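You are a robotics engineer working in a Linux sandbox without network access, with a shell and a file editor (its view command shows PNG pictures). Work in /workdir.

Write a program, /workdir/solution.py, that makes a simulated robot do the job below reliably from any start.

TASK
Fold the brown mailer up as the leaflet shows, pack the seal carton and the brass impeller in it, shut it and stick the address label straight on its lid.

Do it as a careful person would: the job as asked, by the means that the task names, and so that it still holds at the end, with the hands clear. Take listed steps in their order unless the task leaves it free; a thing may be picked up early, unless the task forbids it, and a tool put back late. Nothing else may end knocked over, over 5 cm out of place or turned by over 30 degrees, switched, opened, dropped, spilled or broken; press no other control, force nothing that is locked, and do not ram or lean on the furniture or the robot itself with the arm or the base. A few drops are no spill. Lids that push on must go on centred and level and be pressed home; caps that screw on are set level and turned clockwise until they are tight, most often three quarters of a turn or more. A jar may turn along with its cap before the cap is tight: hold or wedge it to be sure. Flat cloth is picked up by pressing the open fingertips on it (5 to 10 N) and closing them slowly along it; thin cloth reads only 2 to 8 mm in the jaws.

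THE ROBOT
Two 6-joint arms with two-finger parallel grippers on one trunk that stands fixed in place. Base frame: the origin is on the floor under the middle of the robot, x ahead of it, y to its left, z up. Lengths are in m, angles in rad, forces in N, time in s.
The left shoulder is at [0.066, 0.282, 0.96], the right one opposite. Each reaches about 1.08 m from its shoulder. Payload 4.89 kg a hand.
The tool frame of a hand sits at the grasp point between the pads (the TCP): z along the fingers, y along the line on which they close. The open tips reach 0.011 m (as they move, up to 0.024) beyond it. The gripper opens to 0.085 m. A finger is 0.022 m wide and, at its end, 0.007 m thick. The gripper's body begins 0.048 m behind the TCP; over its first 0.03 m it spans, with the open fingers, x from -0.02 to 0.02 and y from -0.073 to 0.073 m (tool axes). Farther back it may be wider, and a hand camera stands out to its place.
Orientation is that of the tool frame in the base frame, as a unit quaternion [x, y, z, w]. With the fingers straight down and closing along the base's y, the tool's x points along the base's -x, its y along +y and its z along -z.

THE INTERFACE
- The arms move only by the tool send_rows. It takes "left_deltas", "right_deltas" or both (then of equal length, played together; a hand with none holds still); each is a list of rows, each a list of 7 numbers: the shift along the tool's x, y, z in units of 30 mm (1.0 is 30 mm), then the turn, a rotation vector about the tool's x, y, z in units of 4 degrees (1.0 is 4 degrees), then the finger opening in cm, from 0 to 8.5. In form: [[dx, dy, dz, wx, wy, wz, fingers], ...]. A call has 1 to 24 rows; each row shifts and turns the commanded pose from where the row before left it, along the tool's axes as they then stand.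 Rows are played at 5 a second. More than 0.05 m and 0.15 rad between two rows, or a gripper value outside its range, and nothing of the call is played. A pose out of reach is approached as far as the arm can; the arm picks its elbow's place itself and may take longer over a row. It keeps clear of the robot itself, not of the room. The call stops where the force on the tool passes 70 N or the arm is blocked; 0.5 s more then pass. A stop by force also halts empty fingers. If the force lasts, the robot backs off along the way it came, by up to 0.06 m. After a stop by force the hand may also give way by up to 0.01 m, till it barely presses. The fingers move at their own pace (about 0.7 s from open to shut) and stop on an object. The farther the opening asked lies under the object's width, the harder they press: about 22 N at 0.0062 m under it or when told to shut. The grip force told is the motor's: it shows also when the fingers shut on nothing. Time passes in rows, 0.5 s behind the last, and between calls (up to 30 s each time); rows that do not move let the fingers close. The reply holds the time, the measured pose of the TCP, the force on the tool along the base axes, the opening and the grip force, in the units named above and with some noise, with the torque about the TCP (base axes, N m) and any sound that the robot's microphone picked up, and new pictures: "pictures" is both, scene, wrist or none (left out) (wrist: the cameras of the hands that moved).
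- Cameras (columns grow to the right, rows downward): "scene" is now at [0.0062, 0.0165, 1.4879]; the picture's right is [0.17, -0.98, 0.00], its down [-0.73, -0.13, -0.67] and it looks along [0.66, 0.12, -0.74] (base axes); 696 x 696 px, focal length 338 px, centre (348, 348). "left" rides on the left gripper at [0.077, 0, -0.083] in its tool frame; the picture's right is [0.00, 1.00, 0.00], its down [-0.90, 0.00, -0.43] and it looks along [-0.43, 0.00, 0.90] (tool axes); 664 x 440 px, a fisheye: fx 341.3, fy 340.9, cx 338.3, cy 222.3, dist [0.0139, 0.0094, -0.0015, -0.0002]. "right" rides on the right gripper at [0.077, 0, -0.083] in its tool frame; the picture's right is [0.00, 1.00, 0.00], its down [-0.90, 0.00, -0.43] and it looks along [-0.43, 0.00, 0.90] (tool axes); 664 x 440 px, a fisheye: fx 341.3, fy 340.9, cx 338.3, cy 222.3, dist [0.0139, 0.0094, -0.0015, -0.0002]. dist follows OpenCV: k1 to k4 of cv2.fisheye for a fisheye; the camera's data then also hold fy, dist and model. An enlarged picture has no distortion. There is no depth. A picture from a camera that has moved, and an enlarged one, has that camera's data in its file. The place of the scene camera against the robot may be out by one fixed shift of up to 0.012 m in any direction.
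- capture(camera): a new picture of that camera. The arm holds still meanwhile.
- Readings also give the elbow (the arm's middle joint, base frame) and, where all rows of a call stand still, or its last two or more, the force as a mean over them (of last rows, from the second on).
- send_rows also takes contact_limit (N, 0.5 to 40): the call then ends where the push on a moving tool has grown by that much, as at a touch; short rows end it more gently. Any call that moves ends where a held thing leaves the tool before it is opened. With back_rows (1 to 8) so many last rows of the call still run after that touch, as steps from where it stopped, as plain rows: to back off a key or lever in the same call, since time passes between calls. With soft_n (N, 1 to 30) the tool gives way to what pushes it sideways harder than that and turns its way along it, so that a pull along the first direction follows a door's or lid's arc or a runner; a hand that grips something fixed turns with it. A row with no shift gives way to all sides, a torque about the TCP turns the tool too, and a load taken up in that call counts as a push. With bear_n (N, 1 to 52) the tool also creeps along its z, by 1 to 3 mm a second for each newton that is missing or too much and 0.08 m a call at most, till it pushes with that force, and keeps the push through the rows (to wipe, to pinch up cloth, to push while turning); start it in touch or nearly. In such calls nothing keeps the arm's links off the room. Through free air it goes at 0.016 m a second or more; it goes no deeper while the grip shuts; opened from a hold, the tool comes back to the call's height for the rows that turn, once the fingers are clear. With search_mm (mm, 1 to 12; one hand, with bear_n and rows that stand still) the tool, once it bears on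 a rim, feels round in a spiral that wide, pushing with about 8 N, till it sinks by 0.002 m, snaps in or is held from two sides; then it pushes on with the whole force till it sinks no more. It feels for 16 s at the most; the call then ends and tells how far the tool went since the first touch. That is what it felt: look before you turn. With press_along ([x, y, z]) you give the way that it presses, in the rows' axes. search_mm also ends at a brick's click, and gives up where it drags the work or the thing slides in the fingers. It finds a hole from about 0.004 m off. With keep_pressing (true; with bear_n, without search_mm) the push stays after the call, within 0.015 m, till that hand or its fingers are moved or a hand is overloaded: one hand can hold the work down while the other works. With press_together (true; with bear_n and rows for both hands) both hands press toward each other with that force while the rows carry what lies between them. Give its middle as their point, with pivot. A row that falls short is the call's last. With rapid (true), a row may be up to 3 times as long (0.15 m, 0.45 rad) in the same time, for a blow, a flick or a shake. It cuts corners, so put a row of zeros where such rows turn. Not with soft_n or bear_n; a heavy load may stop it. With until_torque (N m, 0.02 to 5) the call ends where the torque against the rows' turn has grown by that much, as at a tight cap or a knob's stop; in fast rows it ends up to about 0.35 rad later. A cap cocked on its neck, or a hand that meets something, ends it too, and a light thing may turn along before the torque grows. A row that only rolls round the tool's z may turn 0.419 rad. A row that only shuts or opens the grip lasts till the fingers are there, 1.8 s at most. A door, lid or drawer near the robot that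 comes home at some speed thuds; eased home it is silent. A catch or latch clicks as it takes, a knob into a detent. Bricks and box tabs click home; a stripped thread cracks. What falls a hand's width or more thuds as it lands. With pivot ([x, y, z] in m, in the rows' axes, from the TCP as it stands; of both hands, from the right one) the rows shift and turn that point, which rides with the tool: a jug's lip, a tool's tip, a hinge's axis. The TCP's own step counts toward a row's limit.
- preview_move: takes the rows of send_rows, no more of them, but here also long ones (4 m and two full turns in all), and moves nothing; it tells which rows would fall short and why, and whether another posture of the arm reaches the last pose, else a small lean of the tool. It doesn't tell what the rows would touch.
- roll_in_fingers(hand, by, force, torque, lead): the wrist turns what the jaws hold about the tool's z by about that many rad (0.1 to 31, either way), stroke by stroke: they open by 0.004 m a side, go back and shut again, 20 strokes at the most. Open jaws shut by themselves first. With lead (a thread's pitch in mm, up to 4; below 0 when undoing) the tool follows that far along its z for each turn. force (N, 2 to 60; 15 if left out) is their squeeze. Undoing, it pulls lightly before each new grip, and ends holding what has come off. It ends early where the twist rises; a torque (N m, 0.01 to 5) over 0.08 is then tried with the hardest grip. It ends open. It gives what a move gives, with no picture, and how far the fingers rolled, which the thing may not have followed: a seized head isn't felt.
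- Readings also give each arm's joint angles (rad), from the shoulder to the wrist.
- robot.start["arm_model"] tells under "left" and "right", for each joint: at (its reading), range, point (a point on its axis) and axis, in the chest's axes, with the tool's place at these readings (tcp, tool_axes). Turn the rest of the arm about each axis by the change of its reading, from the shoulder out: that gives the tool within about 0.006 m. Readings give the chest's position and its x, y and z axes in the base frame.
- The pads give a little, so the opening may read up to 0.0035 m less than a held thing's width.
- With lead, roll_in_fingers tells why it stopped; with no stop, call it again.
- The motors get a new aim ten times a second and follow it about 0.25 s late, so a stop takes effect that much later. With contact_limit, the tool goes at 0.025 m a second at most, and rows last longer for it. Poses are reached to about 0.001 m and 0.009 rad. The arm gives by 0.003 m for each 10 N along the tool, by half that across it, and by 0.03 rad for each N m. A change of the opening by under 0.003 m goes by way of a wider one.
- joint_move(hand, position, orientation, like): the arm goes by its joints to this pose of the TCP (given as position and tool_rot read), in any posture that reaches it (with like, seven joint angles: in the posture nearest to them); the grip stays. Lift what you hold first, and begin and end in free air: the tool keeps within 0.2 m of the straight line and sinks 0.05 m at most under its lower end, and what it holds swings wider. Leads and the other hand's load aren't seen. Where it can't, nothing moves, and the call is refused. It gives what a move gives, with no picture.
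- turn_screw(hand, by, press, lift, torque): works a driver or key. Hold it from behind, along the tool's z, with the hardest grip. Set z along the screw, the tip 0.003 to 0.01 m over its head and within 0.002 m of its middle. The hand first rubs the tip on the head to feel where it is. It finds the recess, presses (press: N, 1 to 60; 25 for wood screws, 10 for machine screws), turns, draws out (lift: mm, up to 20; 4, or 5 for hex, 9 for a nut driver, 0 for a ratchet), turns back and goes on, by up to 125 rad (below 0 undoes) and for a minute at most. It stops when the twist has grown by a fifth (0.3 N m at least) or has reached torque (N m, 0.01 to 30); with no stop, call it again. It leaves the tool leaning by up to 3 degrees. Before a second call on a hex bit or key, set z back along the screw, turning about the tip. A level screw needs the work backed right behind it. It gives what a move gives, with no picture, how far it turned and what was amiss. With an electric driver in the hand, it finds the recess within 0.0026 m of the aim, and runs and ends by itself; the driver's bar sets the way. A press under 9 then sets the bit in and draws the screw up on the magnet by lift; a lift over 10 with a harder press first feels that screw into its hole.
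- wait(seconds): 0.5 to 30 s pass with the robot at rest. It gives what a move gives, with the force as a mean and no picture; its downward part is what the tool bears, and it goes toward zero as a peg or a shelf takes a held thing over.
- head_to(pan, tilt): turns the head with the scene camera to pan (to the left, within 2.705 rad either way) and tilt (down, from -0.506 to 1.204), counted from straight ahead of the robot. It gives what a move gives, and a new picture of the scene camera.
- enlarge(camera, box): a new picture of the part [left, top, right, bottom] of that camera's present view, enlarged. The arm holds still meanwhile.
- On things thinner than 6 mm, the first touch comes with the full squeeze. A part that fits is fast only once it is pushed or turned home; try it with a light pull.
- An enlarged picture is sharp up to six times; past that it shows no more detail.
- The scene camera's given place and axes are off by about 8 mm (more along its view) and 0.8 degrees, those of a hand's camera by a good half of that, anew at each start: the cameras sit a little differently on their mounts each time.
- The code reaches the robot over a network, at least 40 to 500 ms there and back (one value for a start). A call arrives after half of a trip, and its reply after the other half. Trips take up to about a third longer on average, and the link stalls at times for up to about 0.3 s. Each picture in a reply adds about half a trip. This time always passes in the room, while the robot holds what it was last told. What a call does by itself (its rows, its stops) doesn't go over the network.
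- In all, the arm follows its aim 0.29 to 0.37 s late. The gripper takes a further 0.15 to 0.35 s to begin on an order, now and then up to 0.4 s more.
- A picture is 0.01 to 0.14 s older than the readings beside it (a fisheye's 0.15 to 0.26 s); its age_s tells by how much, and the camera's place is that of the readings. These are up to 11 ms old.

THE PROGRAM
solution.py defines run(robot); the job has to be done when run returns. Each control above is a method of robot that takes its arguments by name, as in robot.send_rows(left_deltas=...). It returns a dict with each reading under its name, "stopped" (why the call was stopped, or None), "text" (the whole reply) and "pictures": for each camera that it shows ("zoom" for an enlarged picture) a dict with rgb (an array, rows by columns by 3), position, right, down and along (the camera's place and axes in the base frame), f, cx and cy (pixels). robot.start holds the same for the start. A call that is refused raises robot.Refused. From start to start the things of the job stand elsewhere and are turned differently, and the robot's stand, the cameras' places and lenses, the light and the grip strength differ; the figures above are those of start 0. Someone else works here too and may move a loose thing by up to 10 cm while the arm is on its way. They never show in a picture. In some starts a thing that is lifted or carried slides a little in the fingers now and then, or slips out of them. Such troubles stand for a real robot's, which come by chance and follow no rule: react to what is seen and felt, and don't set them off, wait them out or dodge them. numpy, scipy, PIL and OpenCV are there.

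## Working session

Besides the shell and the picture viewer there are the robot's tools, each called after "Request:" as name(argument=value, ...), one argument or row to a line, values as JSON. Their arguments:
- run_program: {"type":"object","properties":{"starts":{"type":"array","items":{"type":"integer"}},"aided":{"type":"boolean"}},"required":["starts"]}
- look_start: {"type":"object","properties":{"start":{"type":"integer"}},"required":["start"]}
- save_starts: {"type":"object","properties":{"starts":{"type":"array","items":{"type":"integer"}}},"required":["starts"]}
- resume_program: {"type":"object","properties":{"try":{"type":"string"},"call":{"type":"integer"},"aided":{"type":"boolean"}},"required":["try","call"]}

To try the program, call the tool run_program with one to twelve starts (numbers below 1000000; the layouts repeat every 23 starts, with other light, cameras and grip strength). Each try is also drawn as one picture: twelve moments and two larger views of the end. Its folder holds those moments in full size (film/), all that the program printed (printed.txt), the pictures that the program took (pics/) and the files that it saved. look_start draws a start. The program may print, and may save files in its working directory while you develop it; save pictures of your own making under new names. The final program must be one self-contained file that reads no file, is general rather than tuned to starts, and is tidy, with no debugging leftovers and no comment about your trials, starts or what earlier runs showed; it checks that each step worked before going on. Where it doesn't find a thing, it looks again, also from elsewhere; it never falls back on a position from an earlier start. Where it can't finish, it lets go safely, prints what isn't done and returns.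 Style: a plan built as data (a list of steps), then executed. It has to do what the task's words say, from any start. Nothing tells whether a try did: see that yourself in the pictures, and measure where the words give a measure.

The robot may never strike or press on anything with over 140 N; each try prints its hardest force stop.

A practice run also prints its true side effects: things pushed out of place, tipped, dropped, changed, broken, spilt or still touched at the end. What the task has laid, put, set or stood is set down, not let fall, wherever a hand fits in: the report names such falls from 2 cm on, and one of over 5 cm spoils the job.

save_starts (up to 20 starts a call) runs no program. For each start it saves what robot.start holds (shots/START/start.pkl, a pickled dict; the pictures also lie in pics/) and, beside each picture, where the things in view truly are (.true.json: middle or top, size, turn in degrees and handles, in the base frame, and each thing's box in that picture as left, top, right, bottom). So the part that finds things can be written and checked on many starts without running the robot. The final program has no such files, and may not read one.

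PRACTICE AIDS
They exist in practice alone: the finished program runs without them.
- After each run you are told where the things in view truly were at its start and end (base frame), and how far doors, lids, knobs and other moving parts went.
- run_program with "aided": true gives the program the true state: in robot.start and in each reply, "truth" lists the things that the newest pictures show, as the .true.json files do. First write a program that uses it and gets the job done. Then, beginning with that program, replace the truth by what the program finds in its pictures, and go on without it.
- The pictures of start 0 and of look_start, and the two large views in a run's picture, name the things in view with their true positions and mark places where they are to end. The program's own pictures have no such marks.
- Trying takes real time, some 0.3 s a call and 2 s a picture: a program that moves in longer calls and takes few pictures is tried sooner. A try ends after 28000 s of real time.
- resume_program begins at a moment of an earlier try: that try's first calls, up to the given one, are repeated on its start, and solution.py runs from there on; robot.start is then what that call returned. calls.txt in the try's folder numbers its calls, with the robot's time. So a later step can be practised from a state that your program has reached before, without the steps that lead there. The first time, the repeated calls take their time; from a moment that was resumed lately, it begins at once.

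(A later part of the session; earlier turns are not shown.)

View /tmp/a.png

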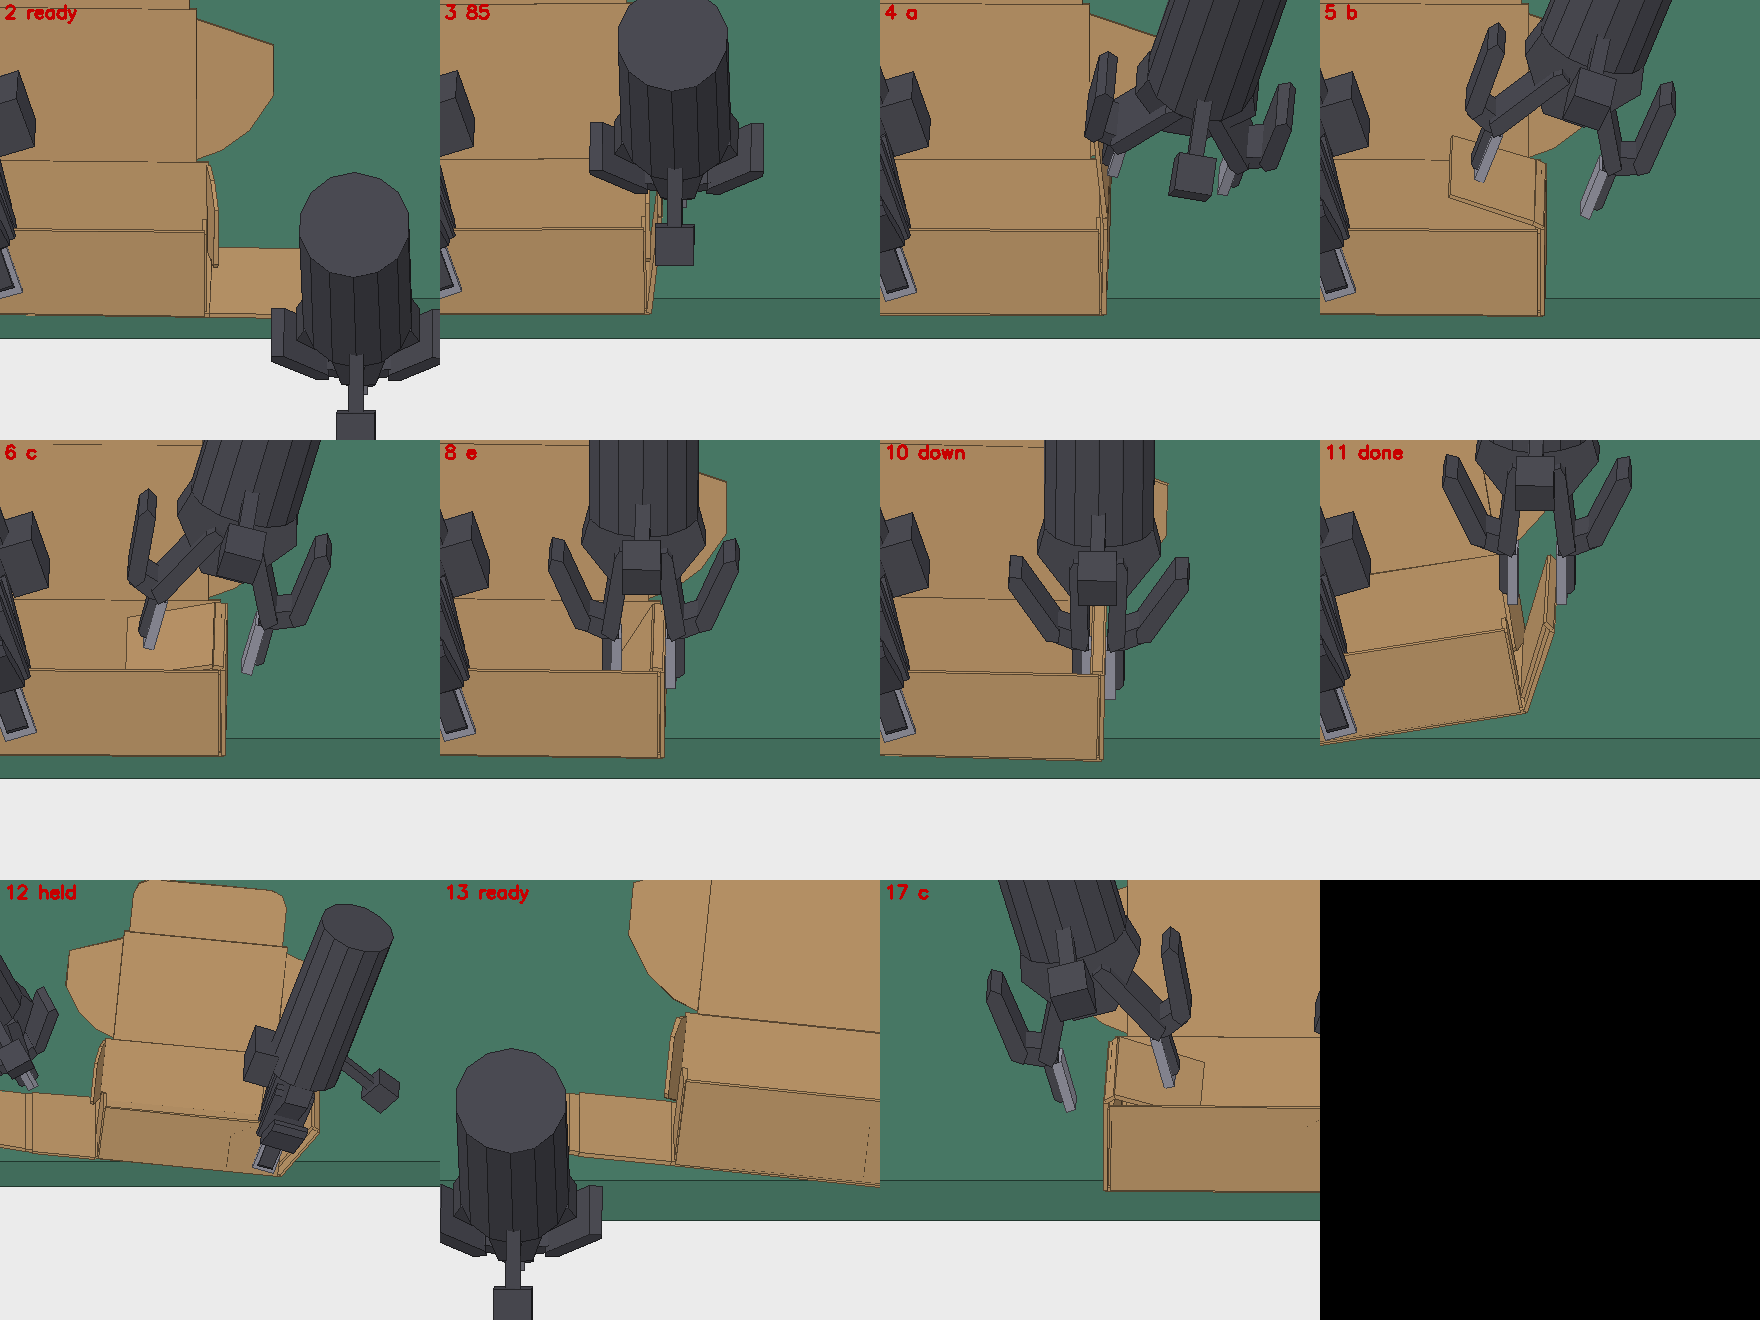

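```bash
cd /workdir; ls; ls dev runs; cat dev/core.py
```

```text
dev
pics
runs
shots
solution.py
start0
dev:
core.py
dbg.py
e1.py
e2.py
e3.py
e4.py
e5.py
e6.py
e7.py
kin.py
lay.py
lib0.py
lib1.py
lib2.py
loc.py
mont.py
rep.py
vis.py

runs:
002_start0
003_start0
004_start0
005_start0
006_start0
007_start0
008_start0
009_start0
010_start0
011_start0
012_start0
013_start0
014_start0
015_start0
016_start0
017_start0
018_start0
import numpy as np, cv2, time
from scipy.spatial.transform import Rotation

HANDS = ('left', 'right')
TABLE = 740.0
UP = np.array([0., 0., 1.])


class Failed(Exception):
    """A step did not have the effect it should have."""


def sind(a): return np.sin(np.radians(a))
def cosd(a): return np.cos(np.radians(a))
def vec(*a): return np.array(a, float)
def turn(v): return Rotation.from_rotvec(np.radians(v)).as_matrix()
def turn_z(a): return turn([0, 0, a])
def other(hand): return HANDS[hand == 'left']


def pose(x, y, z, az=-90, lx=0, ly=0, gap=0):
    """Fingertip place, bearing of the hand camera, lean of the hand towards x and y, opening."""
    return vec(x, y, z, az, lx, ly, gap)


def but(p, **changes):
    """Pose p with some entries set (x=...) or shifted (dx=...)."""
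    p = p.copy()
    names = ('x', 'y', 'z', 'az', 'lx', 'ly', 'gap')
    for name, value in changes.items():
        if name in names:
            p[names.index(name)] = value
        else:
            p[names.index(name[1:])] += value
    return p


def mirrored(p):
    return p * vec(-1, 1, 1, -1, -1, 1, 1) - vec(0, 0, 0, 180, 0, 0, 0)


def tool_axes(p):
    return turn([-p[5], p[4], 0]) @ turn_z(p[3]) @ np.diag([1., -1., -1.])


def tip_reach(gap):
    """How far the fingertips stand beyond the tool's centre point."""
    return np.sqrt(57.5 ** 2 - (np.clip(gap, 0, 85) / 2 - 5.5) ** 2) - 33.6


def tcp(p):
    axes = tool_axes(p)
    return p[:3] - axes[:, 2] * tip_reach(p[6]), axes


class Frame:
    """A frame on the table top: at yaw 0 its x points to the robot's right and its y away from it."""

    def __init__(self, x, y, yaw=0.0):
        self.origin, self.yaw, self.axes = vec(x, y, TABLE), yaw, turn_z(yaw - 90)

    def point(self, p): return np.asarray(p, float) @ self.axes.T + self.origin
    def local(self, p): return (np.asarray(p, float) - self.origin) @ self.axes

    def to_base(self, p):
        return np.r_[self.point(p[:3]), p[3] + self.yaw - 90, self.axes[:2, :2] @ p[4:6], p[6]]

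    def from_base(self, p):
        return np.r_[self.local(p[:3]), p[3] - self.yaw + 90, p[4:6] @ self.axes[:2, :2], p[6]]


class Arms:
    """Moves the hands along poses given in self.frame."""

    def __init__(self, robot):
        self.robot, self.reading, self.frame = robot, robot.start, Frame(700, 0)
        self.target = {h: self.measured(h, self.gap(h) * (self.gap(h) > 2)) for h in HANDS}
        self.clicks = 0

    def gap(self, hand): return float(np.clip(1000 * self.reading[hand + '_finger_gap'], 0, 85))

    def measured(self, hand, gap):
        axes = Rotation.from_quat(self.reading[hand + '_tool_rot']).as_matrix()
        top = -axes[:, 2]
        lean = top[:2] / max(np.hypot(*top[:2]), 1e-9) * np.degrees(np.arccos(np.clip(top[2], -1, 1)))
        camera = turn([-lean[1], lean[0], 0]).T @ axes[:, 0]
        tip = 1000 * vec(*self.reading[hand + '_position']) + axes[:, 2] * tip_reach(gap)
        return np.r_[tip, np.degrees(np.arctan2(camera[1], camera[0])) % 360 - 360, lean, gap]

    def at(self, hand): return self.frame.from_base(self.measured(hand, self.target[hand][6]))
    def aim(self, hand): return self.frame.from_base(self.target[hand])

    def force(self, hand):
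        return vec(*self.reading.get(hand + '_mean force', self.reading[hand + '_contact_force'])) @ self.frame.axes

    def resync(self, hand, turned=False):
        n = 6 if turned else 3
        self.target[hand][:n] = self.measured(hand, self.target[hand][6])[:n]

    def send(self, **call):
        self.reading = self.robot.send_rows(**call)
        return self.reading

    def move(self, paths, step=45, swing=8.2, still=0, push=None, **options):
        """Play the hands' paths together, waypoint by waypoint. True if the call was stopped."""
        for h in paths:
            if np.linalg.norm(self.force(h)) < 3.5 and np.linalg.norm((self.at(h) - self.aim(h))[:3]) > 1.5:
                self.resync(h)
        track = {h: [self.target[h]] for h in paths}
        for i in range(max(map(len, paths.values()))):
            legs = {h: (track[h][-1], self.frame.to_base(path[min(i, len(path) - 1)])) for h, path in paths.items()}
            n = 1
            while not all(self.fits(np.linspace(a, b, n + 1), step, swing) for a, b in legs.values()):
                n += 1
            for h, (a, b) in legs.items():
                track[h] += [np.r_[p[:6], b[6]] + np.r_[tool_axes(p)[:, 2] * (tip_reach(b[6]) - tip_reach(p[6])), 0, 0, 0, 0]
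                             for p in np.linspace(a, b, n + 1)[1:]]
        rows = {h: [self.row(a, b) for a, b in zip(t, t[1:] + t[-1:] * still)] for h, t in track.items()}
        for h, t in track.items():
            rows[h] += [self.row(t[-1], t[-1])] * (len(t) - 1 + still - len(rows[h]))
        count = len(next(iter(rows.values())))
        for i in range(0, count, 24):
            if push is not None:
                t = next(iter(track.values()))
                way = tool_axes(t[min(i, len(t) - 1)]).T @ self.frame.axes @ push
                options['press_along'] = [float(x) for x in way / np.linalg.norm(way)]
            stopped = self.send(**{h + '_deltas': r[i:i + 24] for h, r in rows.items()}, **options)['stopped']
            if stopped:
                break
        for h, t in track.items():
            self.target[h] = t[-1].copy()
            if stopped or 'bear_n' in options:
                self.resync(h, turned=bool(stopped))
        return bool(stopped)

    def fits(self, poses, step, swing):
        rows = np.array([self.row(a, b) for a, b in zip(poses, poses[1:])])
        return (np.linalg.norm(rows[:, :3], axis=1).max() * 30 <= step + 1e-3
                and np.linalg.norm(rows[:, 3:6], axis=1).max() * 4 <= swing + 1e-3)

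    @staticmethod
    def row(a, b):
        (p, axes), (q, next_axes) = tcp(a), tcp(b)
        spin = Rotation.from_matrix(axes.T @ next_axes).as_rotvec(degrees=True)
        return [round(float(x), 6) for x in (*(axes.T @ (q - p) / 30), *(spin / 4), b[6] / 10)]

    def go(self, hand, *path, **options): return self.move({hand: path}, **options)

    def settle(self, hand, goal, tolerance=0.8):
        """Take out what is left of the error at the end of a move."""
        for _ in range(3):
            if np.abs(self.at(hand)[:3] - goal[:3]).max() < tolerance:
                return
            self.resync(hand)
            self.go(hand, goal, still=1)

    def press(self, hand, newtons, way=-UP, rows=5):
        """Bear on what lies ahead and keep bearing. True once the force has built up."""
        for _ in range(5):
            self.go(hand, self.aim(hand), still=rows - 1, bear_n=newtons, keep_pressing=True, push=way)
            if -self.reading_force(hand) @ way > 0.7 * newtons:
                return True
        return False

    def reading_force(self, hand): return vec(*self.reading[hand + '_contact_force']) @ self.frame.axes
```

```bash
cd /workdir; cat dev/dbg.py; cat dev/e7.py
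```

```text
np.set_printoptions(precision=1, suppress=True, linewidth=200)
class Dev(Arms):
    def __init__(s, robot):
        super().__init__(robot); s.n = 0; s.A = {}; s.local = hasattr(type(robot), 'shot'); s.cam = None; s.calls = 0; s.seen = set(); s.t0 = time.time()
    def send(s, **k):
        r = super().send(**k); s.calls += 1
        t = [l for l in r['text'].split('time_s')[0].strip().split('\n') if l and 'changed by as much' not in l]
        t += [l for l in r['text'].split('time_s')[-1].split('\n')[1:] if l and not l.startswith(('left_', 'right_', 'chest', 'head pan', 'left joints', 'right joints'))]
        t = [l for l in t if not (l.startswith(('stops so far', 'hardest')) and l in s.seen)]; s.seen |= set(t)
        if t: print('  !!', ' | '.join(t)[:260])
        if 'would meet' in r['text'] or 'blocked' in r['text'] or 'passed' in (r['stopped'] or ''):
            s.bad = getattr(s, 'bad', 0) + 1
            if s.bad > getattr(s, 'allow', 0): raise Failed('blocked')
        return r
    def log(s, t='', hs=HANDS):
        print(t, 't=%.0f' % s.reading['time_s'], *[h[0].upper() + str(s.at(h)[:3]) + ' F' + str(s.force(h)) + (' g%.1f' % s.gap(h) if s.target[h][6] or s.gap(h) > 1 else '') for h in ([hs] if isinstance(hs, str) else hs)], (s.reading['stopped'] or '')[:30])
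    def snap(s, name, p=(0, 30, 40), w=75, real=True, **k):
        if not s.local and not real: return
        s.n += 1; c = s.frame.point(p) / 1000
        if s.local:
            s.robot.shot('%d %s' % (s.n, name), c, **k); r = s.robot.reply(None)
        else:
            if s.cam is None: s.cam = s.robot.start['pictures'].get('scene') or s.robot.capture(camera='scene')['pictures']['scene']
            m = s.cam; d = c - m['position']
            u = m['cx'] + m['f'] * (d @ m['right']) / (d @ m['along']); v = m['cy'] + m['f'] * (d @ m['down']) / (d @ m['along'])
            r = s.robot.enlarge(camera='scene', box=[int(u - w), int(v - w), int(u + w), int(v + w)]); s.calls += 1
            im = r['pictures']['zoom']['rgb'][:, :, ::-1].copy(); cv2.putText(im, '%d %s' % (s.n, name), (5, 25), 0, 0.8, (0, 255, 255), 2); cv2.imwrite('s%02d.png' % s.n, im)
        s.state('#%d %s' % (s.n, name), r)
    def state(s, name, r=None, hs=()):
        out = []
        for t in (r or s.reading).get('truth') or []:
            if 'now' in t:
                n = t['name'][13:]; s.A[n] = t['now']
                if abs(t['now']) > 1.5: out.append((''.join(w[0] for w in n.split()).upper() if n != 'lid' else 'Lid') + '=%.0f' % t['now'])
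            elif t['name'] == 'brown mailer':
                s.true = Frame(1000 * t['centre'][0], 1000 * t['centre'][1], t['yaw'] + 90)
                out.append('@%s %.0f/%s' % (s.frame.local(1000 * np.array(t['centre'])).round(), s.true.yaw - s.frame.yaw, t['tilt']))
        print('  c%d t%.0f' % (s.calls, s.reading['time_s']), name, ' '.join(sorted(out)), *[h[0].upper() + str(s.at(h)[:3]) + ' F' + str(s.force(h)) + (' g%.1f' % s.gap(h) if s.target[h][6] or s.gap(h) > 1 else '') for h in ([hs] if isinstance(hs, str) else hs)], *(['| ' + ' '.join(k + (':%.0f' % v if v > 0.2 else '') for k, v in sorted(s.robot.touch.items()) if not k.endswith('>floor'))] if s.local and getattr(s, 'verbose', 0) else []))
        if s.local: s.robot.touch = {}
    def wait(s, t): s.reading = s.robot.wait(seconds=t); s.calls += 1

def side_of(hand): return (lambda p: p) if hand == 'right' else mirrored

def under(hinge, L, a, lean=45, ov=14):
    """(outward, up) place of a leaning fingertip that holds a panel at angle a"""
    d = vec(cosd(a), sind(a)); axis = vec(sind(lean), cosd(lean)); face = vec(-cosd(lean), sind(lean))
    c = d * L - axis * ov if a < 90 - lean else d * (L - ov)
    return vec(hinge, 1.5) + c + 1.5 * vec(sind(a), -cosd(a)) - 11 * face

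def at_tuck(a):
    n = np.interp(a, [0, 30, 60, 90], [28, 24, 17, 9]); z = np.interp(a, [0, 30, 60, 90], [0, 0, 6, 12]); r = 190
    return pose(54, 56.5 + r * cosd(a) + n * sind(a), 1.5 + r * sind(a) - n * cosd(a) - z, az=-165, lx=np.interp(a, [30, 90], [58, 48]), ly=15)

def back_wall(b):
    b.move({'left': [pose(0, -100, 70, ly=-50), pose(0, -100, 16, ly=-50)], 'right': [pose(130, 200, 90, az=-180, lx=40), pose(110, 262, 30, az=-165, lx=58, ly=15)]})
    b.go('left', pose(0, -100, -11, ly=-50), step=8); b.snap('tilt', (50, 50, 20), az=-90, el=10, width=0.5)
    b.go('right', pose(54, 246, 30, az=-165, lx=58, ly=15), step=20); b.state('in')
    b.go('left', pose(0, -100, 16, ly=-50), pose(0, -90, 40, ly=-55), pose(-15, 2, 45, ly=-66), pose(-15, 2, 24, ly=-66), step=20); b.state('over')
    b.go('left', pose(-15, 2, 12, ly=-66), step=4)
    b.press('left', 30); b.snap('under', (50, 50, 20), az=-120, el=20, width=0.5, real=False); b.state('held')
    def v(a, x=35, r=48):
        return pose(x, 56.5 + r * cosd(a) + 11 * sind(a), 1.5 + r * sind(a) - 11 * cosd(a), az=-160, lx=np.interp(a, [90, 135], [35, 25]), ly=np.interp(a, [90, 135], [32, 0]))
    for k in (range(25, 52, 13), range(64, 91, 13)):
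        b.go('right', *[at_tuck(a) for a in k], step=30); b.snap('90', (0, 50, 100), real=False, az=-110); b.state('up', hs='right')
    b.go('right', v(93, 50, 170), v(95, 45, 100), v(95), step=30); b.snap('95', (0, 50, 100), real=False, az=-110); b.state('95', hs='right')
    b.go('right', *[v(a) for a in (110, 128)], step=15); b.state('128', hs='right')
    b.go('right', *[v(a) for a in (140, 150, 157)], step=8, still=2); b.state('over', hs='right'); b.wait(15); b.snap('135', (0, 0, 60), az=-90, el=10); b.log('over')
    b.go('right', v(140), v(120), v(100), v(80), v(65), step=12); b.go('right', but(v(60), x=175, dy=10, dz=20)); b.snap('rel')

def front_wall(b):
    def w(a, **k):
        u, z = under(56.5, 62.9, a, **k); return pose(22, -u, z, ly=-45)
    b.move({'left': [pose(-60, -30, 80, lx=-28, ly=-20), pose(-20, 14, 30, lx=-28, ly=-12), pose(-20, 14, 8, lx=-28, ly=-12)], 'right': [pose(200, 0, 140, az=-135, lx=20), pose(120, -150, 80, ly=-45), pose(30, -150, 10, ly=-45)]})
    b.press('left', 35); b.state('held')
    b.go('right', but(w(-8), dy=-25), w(-8), *[w(a) for a in (5, 18, 30, 44, 60, 75, 90)], *[w(a, ov=13) for a in (105, 120, 132)], step=15, still=8); b.state('over', hs='right')
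    b.go('right', *[w(a) for a in (110, 85, 60)], pose(50, -105, 90, ly=-40)); b.state('rel')

PARK = pose(190, -70, 130, az=-110, lx=20, ly=-15)
GRIP = pose(45, -56.5, 22, az=0, lx=18)
def along(p, d): return np.r_[p[:3] - tool_axes(p)[:, 2] * d, p[3:]]
def grip(b, hand):
    m = side_of(hand); o = other(hand); n = side_of(o); g = but(GRIP, dy=-10, gap=60)
    b.go(hand, m(but(along(g, 85), dx=25)), m(along(g, 60)), m(g)); b.go(hand, m(but(GRIP, gap=14)), still=2); b.go(hand, m(GRIP), still=4); b.state('grip', hs=HANDS)
    p = b.aim(o)
    if p[1] > -30: b.go(o, but(p, dz=20)); b.go(o, n(pose(60, -5, 110, lx=28, ly=-12)), n(PARK))
    else: b.go(o, but(p, gap=24), still=2); b.go(o, along(but(p, gap=24), 75), n(but(PARK, az=-60)), n(PARK))
    b.snap('held'); b.log('held')

def ears(b, hand):
    m = side_of(hand); s = 1 if hand == 'right' else -1
    def w(e, x, y, z, bearing, lean=55): return m(pose(x, e * y, z, az=-180 + e * bearing, lx=lean * cosd(bearing), ly=e * lean * sind(bearing)))
    for e in (-1, 1):
        v = dict(p=(s * 90, e * 40, 30), az=180 + s * 20, el=70, width=0.3, real=False)
        b.go(hand, w(e, 165, 100, 45, 30), w(e, 130, 80, 17, 30), w(e, 126, 52, 17, 20), w(e, 112, 32, 18, 5), w(e, 92, 24, 20, -10), w(e, 72, 27, 22, -20), w(e, 61, 37, 22, -25), step=25, still=4); b.state('ear')
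        b.go(hand, w(e, 72, 24, 24, -20), w(e, 125, 16, 28, 0), w(e, 175, 0, 45, 0)); b.state('rel')

def beside(edge, hinge, r, a, ov=24):
    n = vec(0, -sind(a), cosd(a)); E = vec(edge, hinge + r * cosd(a), 1.5 + r * sind(a))
    return E - ov * vec(.707, 0, .707) - n * np.interp(a, [0, 30, 60, 90, 135], [17, 18, 16, 13, 0])

def fork(a, fold, gap, r=30):
    g = vec(93.2, 1.5) + sum(L * vec(cosd(t), sind(t)) for L, t in ((63.1, a), (6.9, a + fold / 2), (r, a + fold)))
    return pose(g[0], 0, g[1], lx=90 - a - fold, gap=gap)

def raise_side(b, hand):
    m = side_of(hand); s = 1 if hand == 'right' else -1
    v = dict(p=(s * 100, 0, 50), az=180, el=25, width=0.3)
    def w(a, ov):
        along, u, z = beside(52, 93.2, 104, a, ov); return m(pose(u, -along, z, ly=-45))
    b.go(hand, m(pose(200, -90, 40, ly=-45)), but(w(-3, 20), dy=-30, dz=-15), but(w(-3, 20), dz=-15)); b.snap('ready', real=False, **v)
    b.go(hand, *[w(a, 22) for a in (0, 12, 25, 40, 55, 70, 87)], step=20); b.snap('85', **v)

def crease_side(b, hand):
    m = side_of(hand); s = 1 if hand == 'right' else -1
    v = dict(p=(s * 120, 0, 50), az=180 + s * 10, el=20, width=0.35)
    f = lambda *a, **k: m(fork(*a, **k))
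    b.go(hand, but(f(50, 0, 60, 90), dy=-70), f(50, 0, 60, 90), f(50, 0, 60)); b.snap('ready', real=False, **v)
    b.go(hand, f(50, 0, 4), still=2); b.state('grip', hs=hand)
    b.go(hand, *[f(50 - 35 * min(1, 1.5 * t), 122 * t, 4) for t in np.linspace(0.1, 1, 10)], still=10); b.snap('folded', **v); b.log('folded')
    b.go(hand, *[f(15 + 37 * t, 122 - 57 * t, 4) for t in np.linspace(0.2, 1, 5)]); b.state('back', hs=hand)
    b.go(hand, f(52, 65, 30), still=2); b.go(hand, f(52, 65, 30, 85)); b.snap('free', real=False, **v); b.state('free')

def upright(b, hand):
    m = side_of(hand)
    b.go(hand, m(pose(170, 60, 150, az=-180, lx=45)), m(pose(150, 170, 150, az=-180, lx=50)), m(but(at_tuck(58), dy=10)), *[m(at_tuck(a)) for a in (70, 82, 94)], still=1); b.state('back', hs=hand)
    b.go(hand, m(at_tuck(80)), m(but(at_tuck(80), x=190)), m(PARK)); b.state('rel')

def roll(b, hand):
    m = side_of(hand); s = 1 if hand == 'right' else -1
    v = dict(p=(s * 90, 0, 50), az=180, el=25, width=0.3)
    def die(x, z, lean, gap, y=0, ly=0):
        "the pad face of the inner finger ends at x, z"
        return m(pose(x + gap / 2 * cosd(lean), y, z - gap / 2 * sind(lean), lx=lean, ly=ly, gap=gap))
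    b.go(hand, die(104, 104, 10, 0, -25, -30), die(104, 104, 12, 70, -25, -30), step=15, still=2); b.snap('a', real=False, **v)
    b.go(hand, die(84, 102, 20, 70, -8, -10), die(65, 94, 20, 70), die(50, 82, 20, 70), step=20); b.snap('b', **v)
    b.go(hand, die(45, 62, 15, 62), step=10); b.snap('c', real=False, **v); b.state('c', hs=hand)
    b.go(hand, die(50, 42, 8, 48), step=10); b.snap('d', real=False, **v); b.state('d', hs=hand)
    b.go(hand, die(66, 34, 0, 28), step=6, still=2); b.snap('e', **v); b.log('e', hand)
    b.go(hand, m(pose(89.8, 0, 30, gap=10)), still=4); b.state('loose', hs=hand)
    b.go(hand, m(pose(89.8, 0, 30)), still=4); b.snap('pinch', **v); b.log('pinch', hand)
    b.go(hand, m(pose(89.8, 0, 24)), step=3, still=2); b.snap('down', **v); b.log('down', hand)
    b.go(hand, m(pose(89.8, 0, 24, gap=26)), still=2); b.go(hand, m(pose(89.8, 0, 100, gap=26))); b.snap('done', **v)

def pull(b, goal):
    p = lambda c, z: pose(148.7 + c, 68.8 + c, z)
    both = lambda *P: {'left': [mirrored(q) for q in P], 'right': list(P)}
    b.move(both(p(6, 120), p(6, 12))); b.move(both(p(6, 2)), still=1)
    b.move(both(p(6, 2)), still=3, bear_n=4, keep_pressing=True)
    z = {h: b.aim(h)[2] for h in HANDS}; start = b.frame
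    def at(h, t):
        f = Frame(*(start.origin + t * (goal.origin - start.origin))[:2], start.yaw + t * (goal.yaw - start.yaw))
        return start.from_base(f.to_base(side_of(h)(but(p(0.6, z[h]), y=68.8))))
    b.move({h: [at(h, t) for t in (0, .25, .5, .75, 1)] for h in HANDS}, step=14, bear_n=4, keep_pressing=True, still=1); b.frame = goal
    b.move(both(p(4, 3), p(4, 40))); b.snap('pulled', w=110)

def run(robot):
    b = Dev(robot); b.frame = Frame(724.1, 101.2, -13.1); b.verbose = b.local and __import__('os').environ.get('V')
    todo = globals().get('ARG') or 'PBFGegEUSRGsr'
    if todo[0] != 'P': b.frame = Frame(622, 90); b.snap('start', real=True); b.frame = b.true
    for c in todo:
        h = 'right' if c.isupper() else 'left'
        {'P': lambda: pull(b, Frame(622, 90)), 'B': lambda: back_wall(b), 'F': lambda: front_wall(b), 'E': lambda: ears(b, h),
         'S': lambda: raise_side(b, h), 'C': lambda: crease_side(b, h), 'U': lambda: upright(b, h), 'R': lambda: roll(b, h), 'G': lambda: grip(b, h)}[c.upper()]()
        if c in 'PBF': b.frame = b.true
        elif c in 'Gg': b.frame = Frame(*b.frame.point([b.frame.local(b.true.origin)[0], 0, 0])[:2], b.frame.yaw)
```

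```bash
cd /workdir; cat runs/018_start0/calls.txt | head -60; cat runs/018_start0/printed.txt | head -80; cat dev/loc.py
```

```text
1 3.0 s send_rows
2 4.9 s send_rows
3 6.1 s send_rows
4 7.6 s send_rows
5 11.1 s send_rows
6 12.3 s send_rows
7 12.3 s capture
8 12.5 s enlarge
9 16.9 s send_rows
10 18.4 s send_rows
11 18.5 s enlarge
12 20.0 s send_rows
13 22.9 s send_rows
14 24.4 s send_rows
15 26.1 s send_rows
16 27.9 s send_rows
17 29.9 s send_rows
18 32.3 s send_rows
19 33.8 s send_rows
20 35.9 s send_rows
21 41.5 s wait
22 41.6 s enlarge
23 44.5 s send_rows
24 46.7 s send_rows
25 46.8 s enlarge
26 52.4 s send_rows
27 54.1 s send_rows
28 58.9 s send_rows
29 64.5 s wait
30 64.5 s enlarge
31 66.2 s send_rows
32 67.1 s send_rows
33 69.2 s send_rows
34 71.1 s send_rows
35 72.8 s send_rows
36 74.4 s send_rows
37 79.9 s send_rows
38 80.8 s send_rows
39 82.8 s send_rows
40 88.4 s send_rows
41 90.3 s send_rows
42 93.3 s send_rows
43 94.2 s send_rows
44 96.8 s send_rows
45 99.3 s send_rows
46 101.0 s send_rows
47 101.1 s enlarge
48 102.8 s send_rows
49 109.2 s send_rows
50 110.1 s send_rows
51 112.1 s send_rows
52 116.8 s send_rows
53 118.8 s send_rows
54 122.4 s send_rows
55 127.4 s send_rows
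56 128.9 s send_rows
57 129.8 s send_rows
58 132.2 s send_rows
59 135.7 s send_rows
60 135.8 s enlarge
  c6 t12 #1 pulled @[0. 0. 2.] 0/0
  c9 t18 #2 tilt @[-1. -2.  7.] 0/15
  c10 t20 in @[-1. -3.  7.] 0/14
  c11 t23 over @[-1. -3.  5.] 1/12
  c13 t26 held @[-1. -2.  1.] 1/0 BW=10 Lid=8
  c14 t28 up @[-1. -2.  1.] 1/0 BW=43 Lid=11 TF=2 R[ 51.7 191.1 134.3] F[-0.3  2.3 -0.6]
  c15 t30 up @[-1. -2.  1.] 1/0 BW=84 Lid=9 TF=2 R[ 53.8  65.4 178.2] F[-0.1  0.5 -0.3]
  c16 t32 95 @[-1. -2.  1.] 1/0 BW=91 Lid=5 RLW=4 R[46.4 63.5 48.6] F[0.7 1.3 0.7]
  c17 t34 128 @[-1. -2.  1.] 1/0 BW=122 R[44.1 35.6 46.1] F[-0.7  2.5  1.1]
  c18 t36 over @[-1. -2.  1.] 1/0 BW=142 LBE=-15 RBE=-15 R[44.4 20.8 34.9] F[-0.1  8.9  6.7]
  c20 t42 #3 135 @[-1. -2.  1.] 1/0 BW=142 LBE=-17 RBE=-17
over t=42 L[-11.3   2.2  12.6] F[-1.4 -3.1 28.6] R[44.6 20.4 34.8] F[0.2 7.1 6. ] 
  c23 t47 #4 rel @[-1. -2.  1.] 1/0 BW=81 LBE=-5 RBE=-5
  c25 t54 held @[-4. -4.  1.] -1/0 BW=80 LBE=-5 RBE=-5
  c28 t64 #5 135 @[-4.  0.  1.] 1/0 BW=80 FW=154 LBE=-5 LFE=-55 RBE=-5 RFE=-55
over t=64 L[-29.3  28.5   4.4] F[-0.6  2.6 30.2] R[ 21.8 -20.5  23.9] F[  2.5 -11.8  13.5] 
  c29 t66 rel @[-4.  0.  1.] 1/0 BW=80 FW=89 LBE=-5 LFE=-26 RBE=-5 RFE=-26
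  c36 t81 ear @[-4.  3.  1.] -2/0 BW=78 FW=80 LBE=-5 LFE=-26 RBE=-5 RFE=150
  c37 t83 rel @[-4.  3.  1.] -2/0 BW=78 FW=80 LBE=-5 LFE=-26 RBE=-5 RFE=81
  c38 t88 ear @[-4.  3.  1.] -2/0 BW=73 FW=80 LBE=-5 RBE=148 RFE=89
  c39 t90 rel @[-4.  3.  1.] -2/0 BW=73 FW=80 LBE=-5 LFE=-26 RBE=80 RFE=81
  c42 t97 off @[0. 0. 1.] 0/0 LFE=-26 RBE=80 RFE=81
  c45 t101 #6 swap @[0. 0. 1.] 0/0 BW=73 FW=80 LBE=-5 LFE=-26 RBE=80 RFE=81
  c48 t110 ear @[13.  4.  1.] 9/0 BW=72 FW=88 LBE=-5 LFE=11 RBE=80 RFE=81
  c49 t112 rel @[13.  4.  1.] 9/0 BW=72 FW=88 LBE=-5 LFE=11 RBE=80 RFE=81
  c50 t117 ear @[13.  4.  1.] 9/0 BW=68 FW=88 LBE=154 LFE=11 RBE=80 RFE=81
  c51 t119 rel @[13.  4.  1.] 9/0 BW=68 FW=88 LBE=81 LFE=11 RBE=80 RFE=81
  c52 t122 back @[-1.  0.  1.] 0/0 BW=92 FW=88 LBE=81 Lid=4 RBE=80 RFE=81 L[-53.3  52.  180.8] F[ 0.2 -0.   0.6]
  c53 t127 rel @[-1.  0.  1.] 0/0 BW=82 FW=88 LBE=81 LFE=11 RBE=80 RFE=81
  c54 t129 front @[-1.  0.  1.] 0/0 BW=82 FW=91 LBE=81 LFE=11 RBE=80 RFE=81 L[-44.4 -65.4  47.2] F[ 0.8 -0.4 -0.2]
  c55 t130 rel @[-1.  0.  1.] 0/0 BW=82 FW=90 LBE=81 LFE=11 RBE=80 RFE=81
  c58 t136 #7 85 @[0. 1. 1.] -1/0 BW=79 FW=56 LBE=88 LFE=86 LIW=5 LOW=85 LWT=6 RBE=80 RFE=81
  c61 t140 #8 b @[-1.  0.  1.] 0/0 BW=79 FW=63 LBE=103 LFE=99 LIW=13 LOW=93 LWT=44 RBE=80 RFE=81
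  c62 t142 c @[-1.  0.  1.] 0/0 BW=79 FW=64 LBE=88 LFE=87 LIW=11 LOW=86 LWT=57 RBE=80 RFE=81 L[-72.8   0.2  56.6] F[-0.1  1.1  5.6] g70.0
  c63 t144 d @[-1.  0.  1.] 0/0 BW=79 FW=64 LBE=88 LFE=87 LIW=11 LOW=84 LWT=58 RBE=80 RFE=81 L[-73.3   0.9  44. ] F[-6.9 -1.1 11.2] g69.1
  c65 t146 #9 e @[-1.  0.  1.] 0/0 BW=79 FW=64 LBE=88 LFE=86 LIW=11 LOW=84 LWT=59 RBE=80 RFE=81
e t=146 L[-80.2   1.3  43.8] F[-11.1  -2.8  21.2] g71.9 
  c66 t148 loose @[-1.  0.  1.] 0/0 BW=79 FW=65 LBE=86 LFE=83 LIW=11 LOW=77 LWT=68 RBE=80 RFE=81 L[-86.7   1.   40.2] F[ 2.3  2.4 19.1] g71.9
  c68 t154 #10 pinch @[-1.  0.  1.] 0/0 BW=79 FW=65 LBE=86 LFE=83 LIW=11 LOW=77 LWT=69 RBE=80 RFE=81
pinch t=154 L[-87.4   0.6  40. ] F[ 1.3  2.4 19.7] g71.9 
  c70 t156 #11 down @[-1.  0.  1.] 0/0 BW=79 FW=65 LBE=86 LFE=83 LIW=10 LOW=76 LWT=71 RBE=80 RFE=81
down t=156 L[-87.1   1.5  38.7] F[-2.6 -3.8 30.9] g71.9 
  c73 t164 #12 done @[-1.  0.  1.] 0/0 BW=79 FW=67 LBE=84 LFE=80 LIW=6 LOW=71 LWT=62 RBE=80 RFE=81
  c76 t170 off @[0. 0. 1.] 0/0 LBE=81 LFE=68 LOW=45 LWT=40 RFE=81
  c79 t175 #13 swap @[ 1. -0.  1.] 0/0 BW=78 FW=70 LBE=81 LFE=68 LOW=45 LWT=40 RBE=80 RFE=81
  !! stops so far: 1, the hardest at 91 N | stopped in row 4 (right hand): the force on the tool passed its limit at 91 N (the readings are from after the stop); the commanded pose is now the measured one
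Traceback (most recent call last):
  File "solution.py", line 333, in run
    {'P': lambda: pull(b, Frame(622, 90)), 'B': lambda: back_wall(b), 'F': lambda: front_wall(b), 'E': lambda: (b.go(h, side_of(h)(pose(130, -120, 60, az=-135, lx=30, ly=-30))), ears(b, h)),
    ~~~~~~~~~~~~~~~~~~~~~~~~~~~~~~~~~~~~~~~~~~~~~~~~~~~~~~~~~~~~~~~~~~~~~~~~~~~~~~~~~~~~~~~~~~~~~~~~~~~~~~~~~~~~~~~~~~~~~~~~~~~~~~~~~~~~~~~~~~~~~~~~~~~~~~~~~~~~~~~~~~~~~~~~~~~~~~~~~~~~~~~~~~
  File "solution.py", line 334, in <lambda>
    'S': lambda: raise_side(b, h), 'C': lambda: crease_side(b, h), 'U': lambda: upright(b, h), 'R': lambda: roll(b, h), 'X': lambda: swap(b, other(h))}[c.upper()](); b.frame = b.true
                 ~~~~~~~~~~^^^^^^
  File "solution.py", line 280, in raise_side
    b.go(hand, *[w(a, 22) for a in (0, 12, 25, 40, 55, 70, 87)], step=20); b.snap('85', **v)
    ~~~~^^^^^^^^^^^^^^^^^^^^^^^^^^^^^^^^^^^^^^^^^^^^^^^^^^^^^^^^^^^^^^^^^
  File "solution.py", line 147, in go
    def go(self, hand, *path, **options): return self.move({hand: path}, **options)
                                                 ~~~~~~~~~^^^^^^^^^^^^^^^^^^^^^^^^^
  File "solution.py", line 127, in move
    stopped = self.send(**{h + '_deltas': r[i:i + 24] for h, r in rows.items()}, **options)['stopped']
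              ~~~~~~~~~^^^^^^^^^^^^^^^^^^^^^^^^^^^^^^^^^^^^^^^^^^^^^^^^^^^^^^^^^^^^^^^^^^^^
  File "solution.py", line 179, in send
    if s.bad > getattr(s, 'allow', 0): raise Failed('blocked')
                                       ^^^^^^^^^^^^^^^^^^^^^^^
<run_path>.Failed: blocked
import sys,pickle,os; sys.path.insert(0,'/workdir/dev')
import rep
src=''.join(open('/workdir/dev/'+f).read() for f in ('core.py','dbg.py',sys.argv[1]))
ns={}; exec(compile(src,'x','exec'),ns)
a=sys.argv[2] if len(sys.argv)>2 else ''
if a.startswith('@'):
    r=pickle.load(open('/tmp/%s.pkl'%a[1:],'rb')); r.frames=[]; m=r.start['arm_model']; r.start=r.reply(None); r.start['arm_model']=m; r.peak=0
else: r=rep.Robot(**eval('dict(%s)'%a))
ns['ARG']=os.environ.get('A','')
try: ns['run'](r)
finally:
    print('peak %.0f N, %d calls, %.0f s'%(r.peak,r.calls,r.d.time))
    if r.frames: r.save(pick=eval(sys.argv[3]) if len(sys.argv)>3 and sys.argv[3] else None)
    if os.environ.get('SAVE'): r.frames=[]; pickle.dump(r,open('/tmp/%s.pkl'%os.environ['SAVE'],'wb'))
```

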